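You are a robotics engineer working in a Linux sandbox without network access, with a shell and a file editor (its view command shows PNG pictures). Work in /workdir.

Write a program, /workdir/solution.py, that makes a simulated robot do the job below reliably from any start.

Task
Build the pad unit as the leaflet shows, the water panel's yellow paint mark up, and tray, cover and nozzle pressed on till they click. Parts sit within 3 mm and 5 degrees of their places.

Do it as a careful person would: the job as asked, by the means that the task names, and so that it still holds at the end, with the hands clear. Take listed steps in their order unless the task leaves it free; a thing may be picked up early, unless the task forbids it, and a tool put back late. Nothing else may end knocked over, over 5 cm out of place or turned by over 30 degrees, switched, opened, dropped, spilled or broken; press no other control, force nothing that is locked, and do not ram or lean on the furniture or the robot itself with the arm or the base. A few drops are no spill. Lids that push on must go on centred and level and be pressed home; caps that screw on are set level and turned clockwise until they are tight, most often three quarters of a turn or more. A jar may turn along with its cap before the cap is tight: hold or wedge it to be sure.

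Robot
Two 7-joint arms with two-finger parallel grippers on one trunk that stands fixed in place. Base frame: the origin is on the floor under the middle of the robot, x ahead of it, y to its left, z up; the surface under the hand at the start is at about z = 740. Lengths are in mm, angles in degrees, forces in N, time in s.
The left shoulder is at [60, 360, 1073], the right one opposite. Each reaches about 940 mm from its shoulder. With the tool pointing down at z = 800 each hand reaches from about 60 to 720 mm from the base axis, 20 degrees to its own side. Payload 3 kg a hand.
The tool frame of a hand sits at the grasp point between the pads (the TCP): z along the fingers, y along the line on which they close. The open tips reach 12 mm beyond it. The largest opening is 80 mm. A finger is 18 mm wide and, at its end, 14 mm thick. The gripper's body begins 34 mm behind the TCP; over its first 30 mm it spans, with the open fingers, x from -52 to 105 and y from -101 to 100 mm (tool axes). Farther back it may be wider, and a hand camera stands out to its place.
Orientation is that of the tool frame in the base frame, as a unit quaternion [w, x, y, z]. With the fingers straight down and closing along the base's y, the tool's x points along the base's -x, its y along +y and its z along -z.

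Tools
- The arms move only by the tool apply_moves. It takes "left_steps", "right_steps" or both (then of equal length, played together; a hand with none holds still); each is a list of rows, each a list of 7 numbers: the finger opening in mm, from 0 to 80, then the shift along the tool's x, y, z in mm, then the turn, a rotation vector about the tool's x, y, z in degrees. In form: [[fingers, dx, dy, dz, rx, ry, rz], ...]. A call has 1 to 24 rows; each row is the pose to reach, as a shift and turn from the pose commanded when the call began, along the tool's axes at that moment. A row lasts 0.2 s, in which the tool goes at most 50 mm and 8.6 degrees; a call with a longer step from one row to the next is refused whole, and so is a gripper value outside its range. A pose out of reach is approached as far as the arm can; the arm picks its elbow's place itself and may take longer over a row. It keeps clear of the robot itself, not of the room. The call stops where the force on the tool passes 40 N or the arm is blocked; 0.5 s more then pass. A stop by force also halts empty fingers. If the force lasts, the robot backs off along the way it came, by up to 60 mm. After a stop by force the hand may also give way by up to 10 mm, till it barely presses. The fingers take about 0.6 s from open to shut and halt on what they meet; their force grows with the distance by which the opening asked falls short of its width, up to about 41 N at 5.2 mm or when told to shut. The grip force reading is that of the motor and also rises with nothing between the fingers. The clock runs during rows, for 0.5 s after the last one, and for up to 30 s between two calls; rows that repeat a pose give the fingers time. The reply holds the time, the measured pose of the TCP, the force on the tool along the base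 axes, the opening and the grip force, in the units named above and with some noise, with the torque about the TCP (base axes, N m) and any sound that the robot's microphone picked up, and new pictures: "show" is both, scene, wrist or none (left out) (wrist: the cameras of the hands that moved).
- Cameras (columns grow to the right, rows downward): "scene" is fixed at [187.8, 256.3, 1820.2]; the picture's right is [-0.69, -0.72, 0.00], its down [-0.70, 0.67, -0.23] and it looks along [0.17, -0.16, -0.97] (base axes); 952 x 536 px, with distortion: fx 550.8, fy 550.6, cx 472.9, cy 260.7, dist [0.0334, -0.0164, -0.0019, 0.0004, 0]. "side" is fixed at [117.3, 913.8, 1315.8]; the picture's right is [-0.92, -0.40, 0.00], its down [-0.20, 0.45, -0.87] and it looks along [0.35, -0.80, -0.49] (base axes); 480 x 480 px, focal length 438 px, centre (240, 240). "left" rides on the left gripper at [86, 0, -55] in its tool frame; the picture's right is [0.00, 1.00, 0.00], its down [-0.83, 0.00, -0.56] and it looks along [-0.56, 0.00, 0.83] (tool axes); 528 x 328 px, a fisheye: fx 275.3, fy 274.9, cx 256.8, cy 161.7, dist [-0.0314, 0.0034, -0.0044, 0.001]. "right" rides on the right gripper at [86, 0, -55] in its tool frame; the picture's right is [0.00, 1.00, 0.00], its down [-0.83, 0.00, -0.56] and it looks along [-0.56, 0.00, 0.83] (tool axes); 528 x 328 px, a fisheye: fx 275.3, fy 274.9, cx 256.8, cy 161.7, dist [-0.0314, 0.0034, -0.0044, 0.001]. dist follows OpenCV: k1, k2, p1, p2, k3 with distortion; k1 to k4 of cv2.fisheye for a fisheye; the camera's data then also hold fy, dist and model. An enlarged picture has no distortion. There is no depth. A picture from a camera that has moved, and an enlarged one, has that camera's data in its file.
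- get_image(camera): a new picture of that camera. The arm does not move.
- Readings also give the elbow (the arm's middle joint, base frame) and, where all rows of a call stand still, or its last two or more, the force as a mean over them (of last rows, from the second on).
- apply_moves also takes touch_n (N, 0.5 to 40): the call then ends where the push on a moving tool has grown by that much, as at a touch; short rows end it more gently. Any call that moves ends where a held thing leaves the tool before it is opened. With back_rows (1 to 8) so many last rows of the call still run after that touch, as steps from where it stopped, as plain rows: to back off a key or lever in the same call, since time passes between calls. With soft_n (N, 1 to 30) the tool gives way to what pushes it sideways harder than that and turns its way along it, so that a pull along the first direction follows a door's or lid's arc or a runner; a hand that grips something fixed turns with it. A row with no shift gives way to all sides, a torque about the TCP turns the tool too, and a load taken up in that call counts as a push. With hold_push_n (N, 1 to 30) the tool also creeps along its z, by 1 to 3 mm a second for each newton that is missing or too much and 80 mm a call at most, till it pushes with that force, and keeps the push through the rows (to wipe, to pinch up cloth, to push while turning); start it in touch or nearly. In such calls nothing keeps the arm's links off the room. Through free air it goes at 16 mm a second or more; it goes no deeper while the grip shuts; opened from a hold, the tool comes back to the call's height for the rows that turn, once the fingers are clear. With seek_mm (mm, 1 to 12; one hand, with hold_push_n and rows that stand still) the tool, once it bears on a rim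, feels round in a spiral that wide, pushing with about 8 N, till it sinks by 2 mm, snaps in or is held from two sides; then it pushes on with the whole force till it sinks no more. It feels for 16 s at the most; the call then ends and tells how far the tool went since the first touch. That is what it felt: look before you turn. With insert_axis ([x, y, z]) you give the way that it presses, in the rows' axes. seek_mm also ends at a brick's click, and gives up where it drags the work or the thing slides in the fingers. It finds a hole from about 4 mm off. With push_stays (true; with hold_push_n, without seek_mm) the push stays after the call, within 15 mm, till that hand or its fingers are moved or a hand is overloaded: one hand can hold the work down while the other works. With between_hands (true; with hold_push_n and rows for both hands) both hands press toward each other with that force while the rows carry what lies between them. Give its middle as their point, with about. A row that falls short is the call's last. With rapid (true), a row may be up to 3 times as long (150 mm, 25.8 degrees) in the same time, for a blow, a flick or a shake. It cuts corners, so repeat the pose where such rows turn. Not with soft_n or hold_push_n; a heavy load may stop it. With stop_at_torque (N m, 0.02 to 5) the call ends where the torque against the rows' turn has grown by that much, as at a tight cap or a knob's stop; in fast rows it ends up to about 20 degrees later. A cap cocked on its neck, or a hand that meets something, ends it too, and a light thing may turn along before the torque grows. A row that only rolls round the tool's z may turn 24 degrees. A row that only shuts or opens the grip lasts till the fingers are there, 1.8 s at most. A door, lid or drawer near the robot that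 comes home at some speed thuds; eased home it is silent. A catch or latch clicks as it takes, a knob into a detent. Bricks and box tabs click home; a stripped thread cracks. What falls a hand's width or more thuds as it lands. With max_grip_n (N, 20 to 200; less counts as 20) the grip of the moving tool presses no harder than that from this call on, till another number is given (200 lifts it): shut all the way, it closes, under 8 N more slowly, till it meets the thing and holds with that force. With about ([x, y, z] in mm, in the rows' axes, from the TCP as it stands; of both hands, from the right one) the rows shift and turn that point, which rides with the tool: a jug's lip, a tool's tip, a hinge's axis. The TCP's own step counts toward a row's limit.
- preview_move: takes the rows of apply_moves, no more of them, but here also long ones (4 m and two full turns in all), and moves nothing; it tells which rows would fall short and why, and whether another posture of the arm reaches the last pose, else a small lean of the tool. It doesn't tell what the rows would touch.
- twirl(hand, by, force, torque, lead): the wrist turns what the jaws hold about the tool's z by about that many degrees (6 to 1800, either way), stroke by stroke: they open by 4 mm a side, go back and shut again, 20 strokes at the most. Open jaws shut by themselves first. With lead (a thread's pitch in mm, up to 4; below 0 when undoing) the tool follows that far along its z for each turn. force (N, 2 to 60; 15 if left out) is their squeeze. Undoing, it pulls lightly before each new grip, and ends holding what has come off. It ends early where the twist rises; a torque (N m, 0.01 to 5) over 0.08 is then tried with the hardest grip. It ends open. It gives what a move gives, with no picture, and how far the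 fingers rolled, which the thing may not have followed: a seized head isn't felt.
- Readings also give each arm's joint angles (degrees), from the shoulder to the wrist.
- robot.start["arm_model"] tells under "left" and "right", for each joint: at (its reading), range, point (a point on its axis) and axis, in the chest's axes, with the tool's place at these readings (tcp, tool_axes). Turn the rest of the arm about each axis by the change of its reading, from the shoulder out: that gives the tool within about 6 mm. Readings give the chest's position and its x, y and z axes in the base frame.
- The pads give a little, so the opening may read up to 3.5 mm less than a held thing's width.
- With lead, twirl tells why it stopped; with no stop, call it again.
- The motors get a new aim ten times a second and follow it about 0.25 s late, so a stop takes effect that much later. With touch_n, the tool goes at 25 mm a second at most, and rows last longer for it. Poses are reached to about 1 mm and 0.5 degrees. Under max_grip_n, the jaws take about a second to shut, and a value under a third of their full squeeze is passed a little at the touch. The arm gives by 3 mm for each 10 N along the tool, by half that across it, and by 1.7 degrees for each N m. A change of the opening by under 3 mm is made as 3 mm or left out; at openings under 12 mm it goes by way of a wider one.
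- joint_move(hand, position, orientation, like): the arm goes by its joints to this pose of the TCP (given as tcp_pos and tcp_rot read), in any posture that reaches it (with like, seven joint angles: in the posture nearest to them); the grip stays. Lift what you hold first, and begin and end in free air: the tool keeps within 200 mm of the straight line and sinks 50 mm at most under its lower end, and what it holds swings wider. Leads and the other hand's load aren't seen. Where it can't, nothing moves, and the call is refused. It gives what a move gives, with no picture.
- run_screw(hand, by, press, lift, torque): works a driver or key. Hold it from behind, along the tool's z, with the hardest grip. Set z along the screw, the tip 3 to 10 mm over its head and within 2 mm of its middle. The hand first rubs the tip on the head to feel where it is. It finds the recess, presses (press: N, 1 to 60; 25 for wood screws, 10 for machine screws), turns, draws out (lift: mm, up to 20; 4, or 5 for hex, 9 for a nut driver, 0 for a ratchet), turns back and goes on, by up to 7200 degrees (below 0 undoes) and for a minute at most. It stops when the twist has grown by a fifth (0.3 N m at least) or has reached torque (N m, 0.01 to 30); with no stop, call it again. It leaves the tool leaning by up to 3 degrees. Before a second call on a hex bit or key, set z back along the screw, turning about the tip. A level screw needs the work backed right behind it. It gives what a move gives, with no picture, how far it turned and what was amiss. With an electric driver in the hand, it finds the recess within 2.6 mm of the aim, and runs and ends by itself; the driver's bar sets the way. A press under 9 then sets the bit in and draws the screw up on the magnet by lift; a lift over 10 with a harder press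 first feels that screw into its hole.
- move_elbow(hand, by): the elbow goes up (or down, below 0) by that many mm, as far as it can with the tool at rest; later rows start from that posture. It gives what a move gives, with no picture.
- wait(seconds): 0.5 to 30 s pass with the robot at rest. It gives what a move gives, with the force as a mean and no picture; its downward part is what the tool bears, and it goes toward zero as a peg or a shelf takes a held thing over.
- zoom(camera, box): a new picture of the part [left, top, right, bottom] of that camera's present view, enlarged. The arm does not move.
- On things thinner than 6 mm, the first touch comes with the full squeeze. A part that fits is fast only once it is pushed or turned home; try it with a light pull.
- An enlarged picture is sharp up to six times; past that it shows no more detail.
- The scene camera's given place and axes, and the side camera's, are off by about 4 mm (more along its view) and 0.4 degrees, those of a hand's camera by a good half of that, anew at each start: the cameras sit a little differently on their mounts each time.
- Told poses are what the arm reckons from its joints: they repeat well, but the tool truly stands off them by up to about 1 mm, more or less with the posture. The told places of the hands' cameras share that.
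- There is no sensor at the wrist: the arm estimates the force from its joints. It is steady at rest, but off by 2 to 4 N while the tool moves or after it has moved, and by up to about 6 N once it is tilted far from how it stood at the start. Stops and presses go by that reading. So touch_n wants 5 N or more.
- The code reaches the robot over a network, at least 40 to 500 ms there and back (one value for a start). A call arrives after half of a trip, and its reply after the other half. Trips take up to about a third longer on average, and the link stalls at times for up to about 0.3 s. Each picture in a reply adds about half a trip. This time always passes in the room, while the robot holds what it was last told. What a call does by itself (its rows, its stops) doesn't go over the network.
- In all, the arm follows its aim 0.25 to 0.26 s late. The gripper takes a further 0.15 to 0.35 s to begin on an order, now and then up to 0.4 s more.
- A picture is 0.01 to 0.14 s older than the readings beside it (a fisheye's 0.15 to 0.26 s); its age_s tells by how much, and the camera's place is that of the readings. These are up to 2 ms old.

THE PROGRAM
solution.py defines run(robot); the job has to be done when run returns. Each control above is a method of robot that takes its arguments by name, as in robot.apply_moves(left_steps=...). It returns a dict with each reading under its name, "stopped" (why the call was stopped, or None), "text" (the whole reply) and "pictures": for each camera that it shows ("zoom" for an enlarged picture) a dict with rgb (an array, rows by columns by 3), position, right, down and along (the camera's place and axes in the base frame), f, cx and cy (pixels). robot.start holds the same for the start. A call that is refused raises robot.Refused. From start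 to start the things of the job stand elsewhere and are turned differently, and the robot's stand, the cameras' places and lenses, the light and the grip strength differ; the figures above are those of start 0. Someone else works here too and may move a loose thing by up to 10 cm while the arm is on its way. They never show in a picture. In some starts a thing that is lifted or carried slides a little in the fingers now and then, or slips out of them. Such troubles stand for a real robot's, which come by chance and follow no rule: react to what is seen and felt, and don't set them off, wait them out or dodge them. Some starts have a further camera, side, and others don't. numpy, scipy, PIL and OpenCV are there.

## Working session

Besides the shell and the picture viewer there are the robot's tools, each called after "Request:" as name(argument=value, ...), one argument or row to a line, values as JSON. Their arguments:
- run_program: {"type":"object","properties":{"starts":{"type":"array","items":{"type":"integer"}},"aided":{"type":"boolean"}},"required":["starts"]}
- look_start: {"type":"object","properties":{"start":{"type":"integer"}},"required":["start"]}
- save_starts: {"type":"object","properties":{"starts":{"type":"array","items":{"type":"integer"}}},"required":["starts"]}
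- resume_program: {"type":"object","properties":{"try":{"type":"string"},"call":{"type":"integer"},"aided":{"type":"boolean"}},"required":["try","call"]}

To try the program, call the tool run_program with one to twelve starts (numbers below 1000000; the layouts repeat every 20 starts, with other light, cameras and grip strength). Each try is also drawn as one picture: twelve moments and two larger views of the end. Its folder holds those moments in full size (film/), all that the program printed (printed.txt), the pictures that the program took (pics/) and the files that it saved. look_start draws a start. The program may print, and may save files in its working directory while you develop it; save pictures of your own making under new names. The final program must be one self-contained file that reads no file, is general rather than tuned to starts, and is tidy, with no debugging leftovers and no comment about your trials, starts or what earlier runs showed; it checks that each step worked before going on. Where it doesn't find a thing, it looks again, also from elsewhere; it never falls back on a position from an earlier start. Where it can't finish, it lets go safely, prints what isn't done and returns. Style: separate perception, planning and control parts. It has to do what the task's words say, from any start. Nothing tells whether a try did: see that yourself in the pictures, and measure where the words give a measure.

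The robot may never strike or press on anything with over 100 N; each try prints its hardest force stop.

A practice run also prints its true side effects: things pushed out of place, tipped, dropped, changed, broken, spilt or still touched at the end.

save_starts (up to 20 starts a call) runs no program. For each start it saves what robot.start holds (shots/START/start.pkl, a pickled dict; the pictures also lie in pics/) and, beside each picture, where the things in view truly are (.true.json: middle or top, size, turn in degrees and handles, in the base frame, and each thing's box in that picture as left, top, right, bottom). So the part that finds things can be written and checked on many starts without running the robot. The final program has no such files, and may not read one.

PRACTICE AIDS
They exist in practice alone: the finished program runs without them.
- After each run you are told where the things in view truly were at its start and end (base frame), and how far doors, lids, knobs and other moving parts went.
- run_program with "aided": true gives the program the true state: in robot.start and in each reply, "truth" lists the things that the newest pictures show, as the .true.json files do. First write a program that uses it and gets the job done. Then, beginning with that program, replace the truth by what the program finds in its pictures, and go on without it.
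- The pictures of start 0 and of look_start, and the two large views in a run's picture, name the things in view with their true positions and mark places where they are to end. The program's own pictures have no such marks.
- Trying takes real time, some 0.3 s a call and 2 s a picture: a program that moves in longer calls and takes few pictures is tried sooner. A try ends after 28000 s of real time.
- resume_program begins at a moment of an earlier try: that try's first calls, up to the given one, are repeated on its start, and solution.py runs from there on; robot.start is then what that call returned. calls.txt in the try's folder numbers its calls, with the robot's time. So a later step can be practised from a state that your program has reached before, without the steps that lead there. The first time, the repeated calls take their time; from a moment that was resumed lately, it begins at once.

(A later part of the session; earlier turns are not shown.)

```bash
cd /workdir && ls runs | tail -15 && wc -l src/*.py && grep -E "TROUBLE|FINAL|END base" runs/035_start90/log.txt | cut -c1-220
```

```text
034_start50
034_start54
034_start57
035_start100
035_start44
035_start90
035_start91
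035_start92
035_start93
035_start94
035_start95
035_start96
035_start97
035_start98
035_start99
    33 src/00_head.py
   168 src/10_geometry.py
   107 src/25_robot.py
    69 src/28_outline.py
   104 src/29_shapes.py
   183 src/30_kit.py
   164 src/38_world.py
   304 src/42_fit.py
   120 src/44_search.py
   246 src/46_eyes.py
   269 src/50_planning.py
   204 src/60_control.py
   475 src/70_job.py
  2446 total
 64    73   > FINAL False strainer off [-0.2  0.2 -0.  -0.3  0.1  0.2] doubt [0.24 0.22 0.23]
147   169   > FINAL False frame off [ 0.5  0.2 -0.3  0.2 -0.2  0. ] doubt [0.09 0.08 0.19]
263   326   > FINAL False panel off [ 0.3  0.5 -2.3  0.1 -0.   0.1] doubt [0.74 1.18 1.2 ]
298   379 TROUBLE the tray slipped out of the fingers
325   412 TROUBLE there is no room to set the tray upright
331   422 TROUBLE there is no room to set the tray upright
334   422 TROUBLE there is no room to set the tray upright
337   422 TROUBLE there is no room to set the tray upright
340   422 TROUBLE there is no room to set the tray upright
343   422 TROUBLE there is no room to set the tray upright
346   422 TROUBLE there is no room to set the tray upright
346   422 END base [640. -15. 804.] strainer [  0.   1. -34.] frame [  1.   1. 129.] panel [  1.   1. 134.] tray [-81.   7. -23.] cover [-35. 322. -39.] nozzle [ -40. -244.  -42.]
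```

View /workdir/runs/035_start90/film.png

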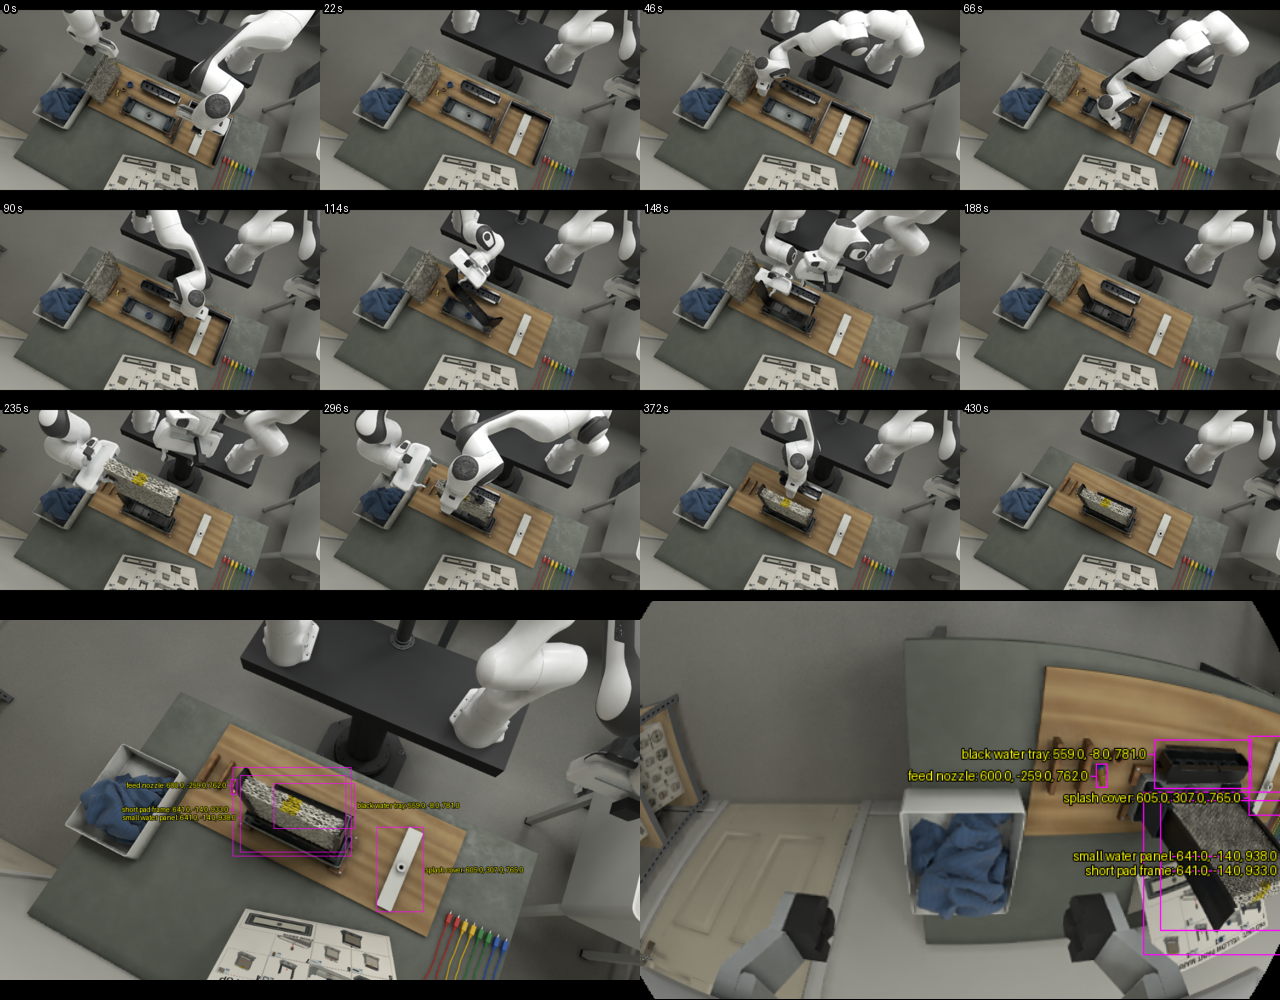

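```bash
cd /workdir && cat src/30_kit.py src/50_planning.py
```

```text
# ==================================================================================================
# The model of the kit. Each part's own axes are those that it has in the finished unit: z up,
# y along the base, x to the base's far side.
# ==================================================================================================

BOARD_TOP, BOARD_THICKNESS = 752.0, 12.0
BASE_ON_BOARD = shift(60, -45)
BOARD_SIZE = np.array([170.0, 420.0])
BOARD_FIXTURES = (box(52, (21, 34), (0, 30)).mirrored(Y).at(shift(0, -360))
                  + cylinder(12.5, (0, 18)).at(shift(-20, -265))
                  + box((30, 62), (135, 172), (0, 12)).mirrored(X, Y).at(BASE_ON_BOARD))
# The bench, the wall and the room beside the board, which is left to whatever stands there.
KEEP_OUT = (box((-250, 900), 1200, (-100, -BOARD_THICKNESS)) + box((460, 900), 1200, (0, 1200))
            + box((190, 460), (432, 1200), (0, 265)).mirrored(Y) + box((30, 190), (-1200, -432), (0, 145)))
# The room behind the board, which is used only where the bench is seen to be bare.
PLOTS = [box((190, 460), (y, y + 144), (0, 265)) for y in range(-432, 432, 144)]


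@dataclass
class Grasp:
    tool: np.ndarray      # the tool's pose in the part's axes
    width: float
    opening: float
    cost: float = 0.0
    aside: float = 0.0    # the wide open hand stands off by this, and one finger draws the part in
    exact: bool = True    # if not, the part may turn as the fingers close, and end up narrower
    second: bool = False  # it is for a part that already stands in the unit

    def stance(self, taking):
        """The tool's pose in the part's axes and the opening, on taking the part or leaving it."""
        if taking and self.aside:
            return self.tool @ shift(y=self.aside), 80
        return self.tool, self.opening

    @property
    def error(self):
        """How the part may sit in the fingers, in the tool's axes. One that hangs from them lies flat between them."""
        return spread((0.8, 0.2, 1), (0.15, 0.3, 0.2)) if self.second else spread((1, 0.5, 1), (0.7, 1, 0.7))

    @property
    def slip(self):
        """How it may have moved in them from one look to the next."""
        return spread((1, 0, 1), (0, 1.2, 0)) if self.second else spread((2.5, 0.3, 2.5), (0.6, 3, 0.9))


@dataclass(eq=False, repr=False)
class Part:
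    name: str
    solids: Solids
    outline: Outline
    rests: tuple = (pose(),)      # how it may lie on the board, the usual way first
    seat: np.ndarray = field(default_factory=pose)      # its place in the base's axes
    turns: tuple = (0,)           # the turns about z that leave it the same
    foot: tuple = (0, 0, 0)       # a corner with which it enters the unit
    depth: float = 0.0            # how far above its seat it first meets the unit
    play: tuple = (0.2, 0.2)      # how loosely it sits there, along x and y
    tolerance: float = 2.8        # how far from its place it may seem to be, as first put in
    clicks: bool = False
    grasps: list = ()             # to mount it
    spare_grasps: list = ()       # only to move it to where there is more room
    second_grasps: list = ()      # for the other hand, where one cannot take it all the way
    pushes: list = ()             # to press it home with the fingertips
    rim: tuple = ()               # where the fingertips set on to tip it upright, should it lie on its side

    @property
    def feet(self):
        return np.array([(x, y, 1) for x in (-1, 1) for y in (-1, 1)]) * self.foot

    def lies_as_usual(self, T):
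        return angle_between(T[2, :3], self.rests[0][2, :3]) < 20


def nearest_turn(part, T, other):
    """Of the poses that look the same as T, the one nearest to the other."""
    return max((T @ turn(Z, angle) for angle in part.turns), key=lambda same: np.sum(same[:3, :3] * other[:3, :3]))


def alike(part, T, other, distance, angle):
    return bool(np.less(apart(nearest_turn(part, T, other), other), (distance, angle)).all())


def grasp_family(point, approach, closing, width, play, tilts=(0,), cost=0.0, flipped=0.0):
    """Grasps at a point, tilted about the closing line; `flipped` prices the camera's other side."""
    straight = pose(point) @ axes(approach, closing)
    return [Grasp(straight @ turn(Y, tilt) @ turn(Z, flip), width, min(width + 2 * play, 80),
                  cost + abs(tilt) / 15 + extra)
            for tilt in tilts for flip, extra in ((0, 0), (180, flipped)) if extra is not None]


def base_part():
    pan = box(50, 160, (0, 6)) + box((47, 50), 160, (0, 35)).mirrored(X) + box(50, (157, 160), (0, 35)).mirrored(Y)
    post = (box(36, (110, 145.5), (0, 45)) + box(36, (137, 145.5), (0, 105))
            + box((29.7, 36), (122, 145.5), (0, 105)).mirrored(X))
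    return Part("base", pan + post.mirrored(Y), base_outline(), turns=(0, 180))


def strainer_part():
    tilts = (0, -12, 12, -20, 20, -28, 28)
    grasps = [grasp for aside, play in ((0, 8), (0, 4), (-4, 4), (4, 4))
              for grasp in grasp_family((aside, 0, 24), -Z, Y, 38, play, tilts, abs(aside) / 3 + (8 - play) / 4, None)]
    spare = []
    for forward in (0, -2, 2):
        spare += grasp_family((2 * forward, 0, 24), -Z, Y, 38, 4, range(-45, 46, 5), abs(forward) / 3, None)
        for side in (-1, 1):
            by_wall = grasp_family((forward, 16 * side, 23), -Z, Y, 5, 3, range(-25, 26, 5), 1 + abs(forward) / 3, None)
            spare += by_wall + [replace(grasp, aside=31 * side, cost=grasp.cost + 1) for grasp in by_wall]
    spare = [replace(grasp, exact=False) for grasp in spare]
    rests = (pose(), shift(12, 0, 19) @ axes(-X, Y))
    return Part("strainer", cylinder(19, (0, 24)), strainer_outline(), rests, shift(z=6), tuple(range(0, 360, 10)),
                depth=9, play=(1, 1), grasps=grasps, spare_grasps=spare)


def frame_part():
    leg = box(28.5, (129.5, 136), (-1, 289.3)) + box((24.5, 28.5), (122, 134.5), (-1, 285.5)).mirrored(X)
    solids = leg.mirrored(Y) + box(28.5, 133, (-1, 22)) + box(19, 70, (-7, 0)) + box(8, 8, (-20, 0))
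    grasps = [grasp for side in (-1, 1)
              for grasp in grasp_family((-23, side * 128.3, 112), X, -Y, 12.3, 14, (0, -15, 15), flipped=1.0)]
    return Part("frame", solids, frame_outline(), (shift(-135, 0, 28.4) @ turn(Y, 90),), shift(z=46),
                foot=(28, 135, -1), depth=60, play=(1.2, 1.2), grasps=grasps, spare_grasps=grasps)


def panel_part():
    grasps = grasp_family((0, -106.5, 60), Y, X, 41, 14, flipped=2.0)
    second = [replace(grasp, second=True) for along in (0, -35, 35, -70, 70)
              for grasp in grasp_family((0, along, 113), -Z, X, 41, 12, (0, -12, 12, -22, 22), cost=abs(along) / 35)]
    return Part("panel", box(20.5, 126.5, 123), panel_outline(), (shift(z=126.5) @ axes(-X, -Z),), shift(z=186),
                (0, 180), (20, 126, -123), depth=272, play=(3, 1.5), tolerance=2.1, grasps=grasps, second_grasps=second)


def tray_part():
    solids = box(22.3, 127, (-50, 0)) + box(35.5, 113, (-2, 0)) + box(16.5, 132, (-2, 0))
    across = [grasp for along in (-20, 20) for grasp in grasp_family((0, along, 1), -Z, X, 70.5, 5, (0, -12, 12))]
    by_wall = [grasp for side, along in itertools.product((-28, 28), (-20, 20))
               for grasp in grasp_family((side, along, 1), -Z, X, 15, 4, (0, -12, 12))]
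    pushes = grasp_family((0, 18, FINGER_TIP), -Z, X, 44, 0, (0, -12, 12))
    rests = (shift(z=50), shift(z=28) @ turn(Y, 75.5) @ shift(z=25))
    return Part("tray", solids, tray_outline(), rests, shift(z=338), foot=(22, 120, -50), depth=47, clicks=True,
                grasps=across, spare_grasps=by_wall, pushes=pushes, rim=(21, 0, 7))


def cover_part():
    solids = box(23, 127, (-20, -17)) + box(20, 112, (-27, -20)) + cylinder(13.8, (-17, 0))
    grasps = [grasp for angle, (tilts, height) in itertools.product((0, 90, 45, -45), (((0,), -3), ((-12, 12), -1.5)))
              for grasp in grasp_family((0, 0, height), -Z, direction(angle), 27, 9, tilts, cost=abs(angle) / 60)]
    pushes = [grasp for angle in (0, 90)
              for grasp in grasp_family((0, 0, FINGER_TIP), -Z, direction(angle), 0, 0, (0, -12, 12))]
    return Part("cover", solids, cover_outline(), (shift(z=27),), shift(z=358), (0, 180), (20, 110, -27), depth=8,
                clicks=True, grasps=grasps, spare_grasps=grasps, pushes=pushes)


def nozzle_part():
    solids = cylinder(5.4, (-16, 0)) + cylinder(11, (0, 12)) + cylinder(8.4, (12, 30))
    grasps = [grasp for (tilt, height), play in itertools.product(((0, 3), (12, 4.5), (22, 5.5)), (7, 3.5))
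              for grasp in grasp_family((height, 0, 22), -X, Y, 16.5, play, (-tilt,), (7 - play) / 4, flipped=3.0)]
    grasps += [grasp for angle in (0, 60, 120)
               for grasp in grasp_family((0, 0, 25), -Z, direction(angle), 16.5, 7, (0, -15, 15))]
    slants = [(np.array([0, np.cos(a), np.sin(a)]), max(22.0, 46 * abs(np.sin(a)) + 14 * abs(np.cos(a))))
              for a in np.radians([0, -15, 15, -30, 30, -45, 45, -75, 75, 90])]
    spare = [grasp for (closing, width), tilt, forward, height
             in itertools.product(slants, range(-50, 51, 5), (0, -4, 4), (3, 6))
             for grasp in grasp_family((height + min(abs(tilt) / 8, 2), 0, 7) + forward * np.cross(X, closing), -X,
                                       closing, round(width), 4, (tilt,),
                                       3 * abs(closing[1] * closing[2]) + (abs(forward) + height - 3) / 6)]
    spare = [replace(grasp, exact=False) for grasp in spare]
    pushes = [grasp for angle in (0, 90)
              for grasp in grasp_family((0, 0, 30 + FINGER_TIP), -Z, direction(angle), 0, 0, (0, -12, 12))]
    rests = (shift(7, 0, 10) @ axes(-X, Y), shift(z=16))
    return Part("nozzle", solids, nozzle_outline(), rests, shift(z=358), tuple(range(0, 360, 60)), (0, 0, -16),
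                depth=16, clicks=True, grasps=grasps, spare_grasps=spare, pushes=pushes)


BOARD = Part("board", box(*BOARD_SIZE, (-BOARD_THICKNESS, 0)), board_outline(), turns=(0, 180))
BASE, STRAINER, FRAME, PANEL = base_part(), strainer_part(), frame_part(), panel_part()
TRAY, COVER, NOZZLE = tray_part(), cover_part(), nozzle_part()
ORDER = (STRAINER, FRAME, PANEL, TRAY, COVER, NOZZLE)
SUPPORT = {STRAINER: BASE, FRAME: BASE, PANEL: FRAME, TRAY: FRAME, COVER: TRAY, NOZZLE: COVER}


def bearers_of(part):
    """The parts by which a part's seat is known."""
    return [SUPPORT[part], *([SUPPORT[SUPPORT[part]]] if SUPPORT[part] in SUPPORT else [])]


# ==================================================================================================
# Planning
# ==================================================================================================

LEAST_GAP = 2.0
ROOMY = 30.0          # a gap that counts as plenty
TRAVEL_GAP = 22.0     # the gap kept on the way
BACK_OFF = 80.0       # how far from a grasp the hand stops to look
HOVER = 35.0          # how far above the unit a part is lined up
SHORTLIST = 40        # how many candidates are worked out in full


@dataclass
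class Plan:
    hand: object
    grasp: Grasp
    cost: float
    pick: np.ndarray             # the posture before the grasp
    target: np.ndarray = None    # where the part is to go
    place: np.ndarray = None     # the posture above that place


def cheapest(plans):
    return min((plan for plan in plans if np.isfinite(plan.cost)), key=lambda plan: plan.cost, default=None)


def threading(part, grasp):
    """Poses about the unit's mouth by which a part that is held at one end goes in: first the free end,
    drawn back from its wall, then, with that end against its wall, the held one. Each sways as it does."""
    end = np.sign(grasp.tool[1, 3])
    foot = shift(0, end * part.foot[1], part.foot[2])
    stations = np.array([(5, 5, 0), (3, 5, -4), (-10, 5, -4), (-11, 3, part.play[1]), (-14, -10, part.play[1]),
                         (-15, -15, 0)])     # the heights of the free and the held end, and how far out the free one is
    steps = []
    for first, last, count, sway in zip(stations, stations[1:], (4, 24, 5, 24, 4), (0, 3, 0, 1.8, 0)):
        for n in range(1, count + 1):
            free, held, outward = first + (last - first) * n / count
            tilt = turn(X, end * np.degrees((held - free) / (2 * part.foot[1])))
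            steps.append(shift(sway * np.sin(np.pi * n / 4), -end * outward, held) @ foot @ tilt @ inv(foot))
    return steps


def righting(part, T):
    """Ways to set the fingertips beside the rim of a part that lies on its side, and the shifts by which
    they then tip it over its lower edge."""
    side = np.sign(T[2, 0])
    rim, edge = np.multiply(part.rim, (side, 1, 1)), np.multiply(part.foot, (-side, 0, 1))
    beside = shift(9 * side, 0, -FINGER_TIP)
    grasps = [Grasp(pose(rim) @ axes(-side * X, Y) @ turn(Y, tilt) @ beside @ turn(Z, flip), 0, 44)
              for tilt in (-15, 0, 15) for flip in (0, 180)]
    lever = T[:3, :3] @ (rim - edge)
    return grasps, [pose(apply(turn(np.cross(T[:3, 2], Z), angle), lever) - lever) for angle in range(2, 60, 2)]


class Planner:
    """Finds grasps, viewpoints and routes that keep the arms clear of everything."""

    def __init__(self, world, hands):
        self.world, self.hands = world, hands
        self.tried = []          # tool poses of grasps, so that one that fails is not chosen again and again

    def obstacles(self, hand, without=(), other_arm=True):
        solids = ROBOT_STAND
        if BASE in self.world:
            solids += self.world.solids((*without, hand.load))
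            solids += sum(self.world.taken_plots, KEEP_OUT).at(self.world.board)
        else:
            solids += box((250, 1200), 1200, (0, BOARD_TOP + 258))
        return solids + self.other(hand).solids() if other_arm else solids

    def other(self, hand):
        return next(other for other in self.hands if other is not hand)

    @staticmethod
    def link_clearance(arm, q, obstacles):
        """The least gap of the links from the elbow on, at each posture."""
        balls = arm.balls(q)[:, 3:].reshape(-1, 3)
        return (obstacles.distances(balls).min(0).reshape(len(q), -1) - arm.RADII[3:]).min(1)

    def clearance(self, arm, q, moving, obstacles):
        return np.minimum(obstacles.clearance(moving, arm.forward(q)[0], ROOMY), self.link_clearance(arm, q, obstacles))

    @staticmethod
    def postures(arm, tools):
        """The easiest posture for each tool pose, and its margin."""
        seeds = [arm.middle + [0, 0, 0, 0, roll, 0, 0] for roll in (-60, 60)]
        q, margin = arm.solve(np.repeat(tools, 2, 0), np.tile(seeds, (len(tools), 1)), 30, easy=True)
        best = 2 * np.arange(len(tools)) + (arm.strain(q) + 25 / margin.clip(0.1, 35)).reshape(-1, 2).argmin(1)
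        return q[best], margin[best]

    def strokes(self, arm, starts, ends, openings, obstacles):
        """The cost of each straight move of the tool, and the posture to begin it in."""
        starts, ends = np.array(starts), np.array(ends)
        stations = np.array([starts + (ends - starts) * share for share in (0, 0.5, 0.8, 1)])
        room, cost, first = np.full(len(ends), ROOMY), np.full(len(ends), np.inf), np.zeros((len(ends), 7))
        for T, opening in itertools.product(stations[::-1], np.unique(openings)):
            same = (openings == opening) & (room > LEAST_GAP)
            room[same] = np.minimum(room[same], obstacles.clearance(closing_solids(opening), T[same], ROOMY))

        def weigh(which, start):
            q, margin, gap = start, np.inf, room[which]
            for T in stations:
                q, reached = arm.solve(T[which], q, 5)
                margin, gap = np.minimum(margin, reached), np.minimum(gap, self.link_clearance(arm, q, obstacles))
            total = 20 / gap.clip(0.1) + 25 / margin.clip(0.1, 35) + arm.strain(q) / 2
            better = (gap > LEAST_GAP) & (margin > 5) & (total < cost[which])
            cost[which[better]], first[which[better]] = total[better], start[better]
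            return (margin > -90) & ((gap < room[which] - 3) | (margin < 20))

        free = np.flatnonzero(room > LEAST_GAP)
        if len(free):
            q = self.postures(arm, starts[free])[0]
            cramped = weigh(free, q)
            for angle in (-30, -15, 15, 30) if cramped.any() else ():
                weigh(free[cramped], arm.solve(starts[free[cramped]], arm.swivelled(q[cramped], angle))[0])
        return cost, first

    def grasp_costs(self, hand, grasps, places, obstacles, lift=None):
        """The cost and the first posture for each grasp (rows) at each of the part's places (columns).

        The hand comes along its fingers to take the part, or from `lift` mm above to leave it."""
        stances = [grasp.stance(lift is None) for grasp in grasps]
        ends = (np.array(places) @ np.array([tool for tool, _ in stances])[:, None]).reshape(-1, 4, 4)
        starts = ends @ shift(z=-BACK_OFF) if lift is None else shift(z=lift) @ ends
        openings = np.repeat([opening for _, opening in stances], len(places))
        cost, q = self.strokes(hand.arm, starts, ends, openings, obstacles)
        for tool in self.tried:
            cost += 1.5 * (np.abs((ends - tool)[:, :3] @ np.diag([25, 25, 25, 1])).max((1, 2)) < 7)
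        return cost.reshape(len(grasps), -1), q.reshape(len(grasps), -1, 7)

    def equal_turns(self, part):
        """The turns that make no difference to the part as it stands."""
        upright = angle_between(self.world[part][:3, 2], Z) < 10
        return [turn(Z, angle) for angle in (part.turns if upright else (0,))]

    def transfer(self, part, grasps, targets, lift):
        """The best way to take the part from where it lies to one of the targets."""
        plans, here, turns = [], self.world[part], self.equal_turns(part)
        for hand in self.hands:
            obstacles = self.obstacles(hand, [part], other_arm=False)
            pick, before = self.grasp_costs(hand, grasps, [here @ same for same in turns], obstacles)
            pick += [[grasp.cost + max(0, -hand.side * grasp.tool[1, 3]) / 80] for grasp in grasps]
            best = np.transpose(np.unravel_index(pick.argsort(None)[:SHORTLIST], pick.shape))
            best = [(i, j) for i, j in best if np.isfinite(pick[i, j])]
            if best:
                turned = [replace(grasps[i], tool=turns[j] @ grasps[i].tool) for i, j in best]
                place, above = self.grasp_costs(hand, turned, targets, obstacles, lift)
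                for (i, j), grasp, costs, postures in zip(best, turned, place, above):
                    costs = pick[i, j] + costs + np.abs(postures - before[i, j]).max(1) / 150
                    k = costs.argmin()
                    plans.append(Plan(hand, grasp, costs[k], before[i, j], targets[k], postures[k]))
                    plans[-1].parts = (grasp.cost, pick[i, j] - grasp.cost, costs[k] - pick[i, j])  #D
        return cheapest(plans)

    def reach(self, part, grasps, hands, other_arm, onward=None):
        """The best way to put a hand to a part where it is, and then, if so asked, to shift it onward."""
        plans, place = [], self.world[part]
        tools, openings = place @ np.array([grasp.tool for grasp in grasps]), [grasp.opening for grasp in grasps]
        for hand in hands:
            cost, q = self.grasp_costs(hand, grasps, [place], self.obstacles(hand, [part], other_arm))
            if onward is not None:
                obstacles = self.obstacles(hand, [part], other_arm=False)
                cost[:, 0] += self.strokes(hand.arm, tools, onward @ tools, openings, obstacles)[0]
            plans += [Plan(hand, grasp, cost[i, 0] + grasp.cost, q[i, 0]) for i, grasp in enumerate(grasps)]
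        return cheapest(plans)

    def free_places(self, part, targets, lift):
        """Places on the board with room about them, from which the part is easily mounted."""
        here = self.world[part]
        heading = np.degrees(np.arctan2(-here[0, 1], here[1, 1]))
        places = np.array([shift(*apply(self.world.board, (x, y, 0))) @ turn(Z, heading + angle) @ part.rests[0]
                           for x in range(-120, 121, 40) for y in range(-360, 361, 40) for angle in range(0, 360, 45)])
        rim = box((170, 400), 600, (0, 99)).mirrored(X) + box(400, (420, 600), (0, 99)).mirrored(Y)
        on_board = rim.at(self.world.board).clearance(part.solids, places, 20) > 10
        room = self.world.solids([part]).clearance(part.solids, places, 90) * on_board
        way = np.linalg.norm(places[:, :3, 3] - here[:3, 3], axis=1)
        places = [places[i] for i in np.argsort(way / 10 - room)[:2 * SHORTLIST] if room[i] > 15]
        if len(self.equal_turns(part)) > 8:
            return places
        cost = np.full(len(places), np.inf)
        for hand in self.hands if places else ():
            obstacles = self.obstacles(hand, [part], other_arm=False)
            mounting = self.grasp_costs(hand, part.grasps, targets, obstacles, lift)[0].min(1, keepdims=True)
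            mounting += [[grasp.cost] for grasp in part.grasps]
            cost = np.minimum(cost, (self.grasp_costs(hand, part.grasps, places, obstacles)[0] + mounting).min(0))
        return [place for place, own in zip(places, cost) if own < cost.min() + 2]

    def viewpoints(self, hand, target, distances, elevations, judge, keep_clear=Solids()):
        """Postures from which the hand's camera looks at the target, the best first.

        `judge` gives the cost of a view by the camera's pose."""
        ways = [direction(heading, elevation) for heading in range(0, 360, 20) for elevation in elevations]
        mounts = [turn(Z, roll) @ turn(X, -8) @ inv(CAMERA_MOUNT) for roll in (0, 90, 180, 270)]
        tools = np.array([pose(target + way * distance) @ axes(-way, Z) @ mount
                          for way in ways for distance in distances for mount in mounts])
        obstacles, moving = self.obstacles(hand) + keep_clear, hand.tool_solids()
        cost, q = np.full(len(tools), np.inf), np.zeros((len(tools), 7))
        free = np.flatnonzero(obstacles.clearance(moving, tools, ROOMY) > TRAVEL_GAP + 5)
        if len(free):
            q[free], margin = self.postures(hand.arm, tools[free])
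            good = (margin > 8) & (self.link_clearance(hand.arm, q[free], obstacles) > TRAVEL_GAP + 5)
            cost[free] = np.where(good, 25 / margin.clip(1, 35) + hand.arm.strain(q[free]), np.inf)
        easier = 4 * np.arange(len(cost) // 4) + cost.reshape(-1, 4).argmin(1)
        easier = easier[np.isfinite(cost[easier])]
        cost = cost[easier] + [judge(tool @ CAMERA_MOUNT) for tool in tools[easier]]
        log('views', hand.name, len(easier), [(np.round((tools[easier[i]] @ CAMERA_MOUNT)[:3, 3] - target).astype(int).tolist(), round(float(judge(tools[easier[i]] @ CAMERA_MOUNT)), 1), round(float(cost[i]), 1)) for i in cost.argsort()[:3]])  #D
        return q[easier[cost.argsort()]]

    def way_out(self, hand):
        """Where a short straight move takes the hand to be clear of things; None if it is clear."""
        obstacles, moving, here = self.obstacles(hand), hand.tool_solids(), hand.pose
        if self.clearance(hand.arm, hand.joints[None], moving, obstacles)[0] > TRAVEL_GAP:
            return None
        back = -here[:3, 2]
        ways = unit([back, Z, back + Z, back - X, Z - X, Z + X, back + hand.side * Y])
        tools = np.array([shift(*way * length) @ here for way in ways for length in np.linspace(5, BACK_OFF, 8)])
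        q, margin = hand.arm.solve(tools, hand.joints)
        gaps = np.reshape([obstacles.clearance(moving, tools, ROOMY),
                           self.link_clearance(hand.arm, q, obstacles).clip(max=ROOMY)], (2, len(ways), -1))
        merit = (gaps.mean(2) + 10 * gaps.min(2).clip(max=LEAST_GAP)).sum(0) + 100 * (margin[7::8] > 0)
        merit[0] += 8
        return tools[8 * merit.argmax() + 7]

    def route(self, hand, goal, shunned=()):
        """Postures from the present one to the goal, with free straight lines between them that pass
        none of the shunned postures."""
        arm, obstacles, moving = hand.arm, self.obstacles(hand), hand.tool_solids()
        nodes = np.array([hand.joints, goal])
        ends = arm.forward(nodes)[0][:, :3, 3]
        at_ends = self.clearance(arm, nodes, moving, obstacles)

        def free(a, b):
            q = np.linspace(a, b, int(np.abs(a - b).max() / 2) + 3)
            if any(np.abs(q - posture).max(1).min() < 8 for posture in shunned):
                return False
            away = np.linalg.norm(arm.forward(q)[0][:, None, :3, 3] - ends, axis=2)
            needed = np.minimum(TRAVEL_GAP, (at_ends - 1 - 0.2 * np.abs(at_ends) + 0.1 * away).min(1))
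            return (self.clearance(arm, q, moving, obstacles) >= needed).all()

        if free(*nodes):
            return nodes
        sideways = (*itertools.product((0, -90, -180), (0, 140)), (60, 0), (0, -70))
        offsets = [shift(x, y * hand.side, z) for x, y in sideways for z in (0, 60, 140, 240, 340)]
        seeds = np.linspace(*nodes, 5)
        detours = np.array([offset @ T for T in arm.forward(seeds)[0] for offset in offsets])
        q, margin = arm.solve(detours, np.repeat(seeds, len(offsets), 0), 20)
        nodes = np.r_[nodes, q[(margin > 5) & (self.clearance(arm, q, moving, obstacles) > TRAVEL_GAP)]]
        tips = arm.forward(nodes)[0][:, :3, 3]
        length = np.linalg.norm(tips[:, None] - tips, axis=2) + 2 * np.abs(nodes[:, None] - nodes).max(2) + 40
        queue, done = [(0.0, 0.0, [0])], set()
        for _ in range(2000):
            while queue and queue[0][2][-1] in done:
                heapq.heappop(queue)
            if not queue:
                break
            _, cost, path = heapq.heappop(queue)
            last = path[-1]
            if len(path) > 1 and not free(nodes[path[-2]], nodes[last]):
                continue
            if last == 1:
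                return nodes[path]
            done.add(last)
            for n in set(range(len(nodes))) - done:
                so_far = cost + length[last, n]
                heapq.heappush(queue, (so_far + 1.5 * length[n, 1] * (n != 1), so_far, path + [n]))
        log('route', at_ends, len(nodes), len(done), np.round(nodes[:2]))  #D
        raise Refusal(f"no free way for the {hand.name} hand")
```

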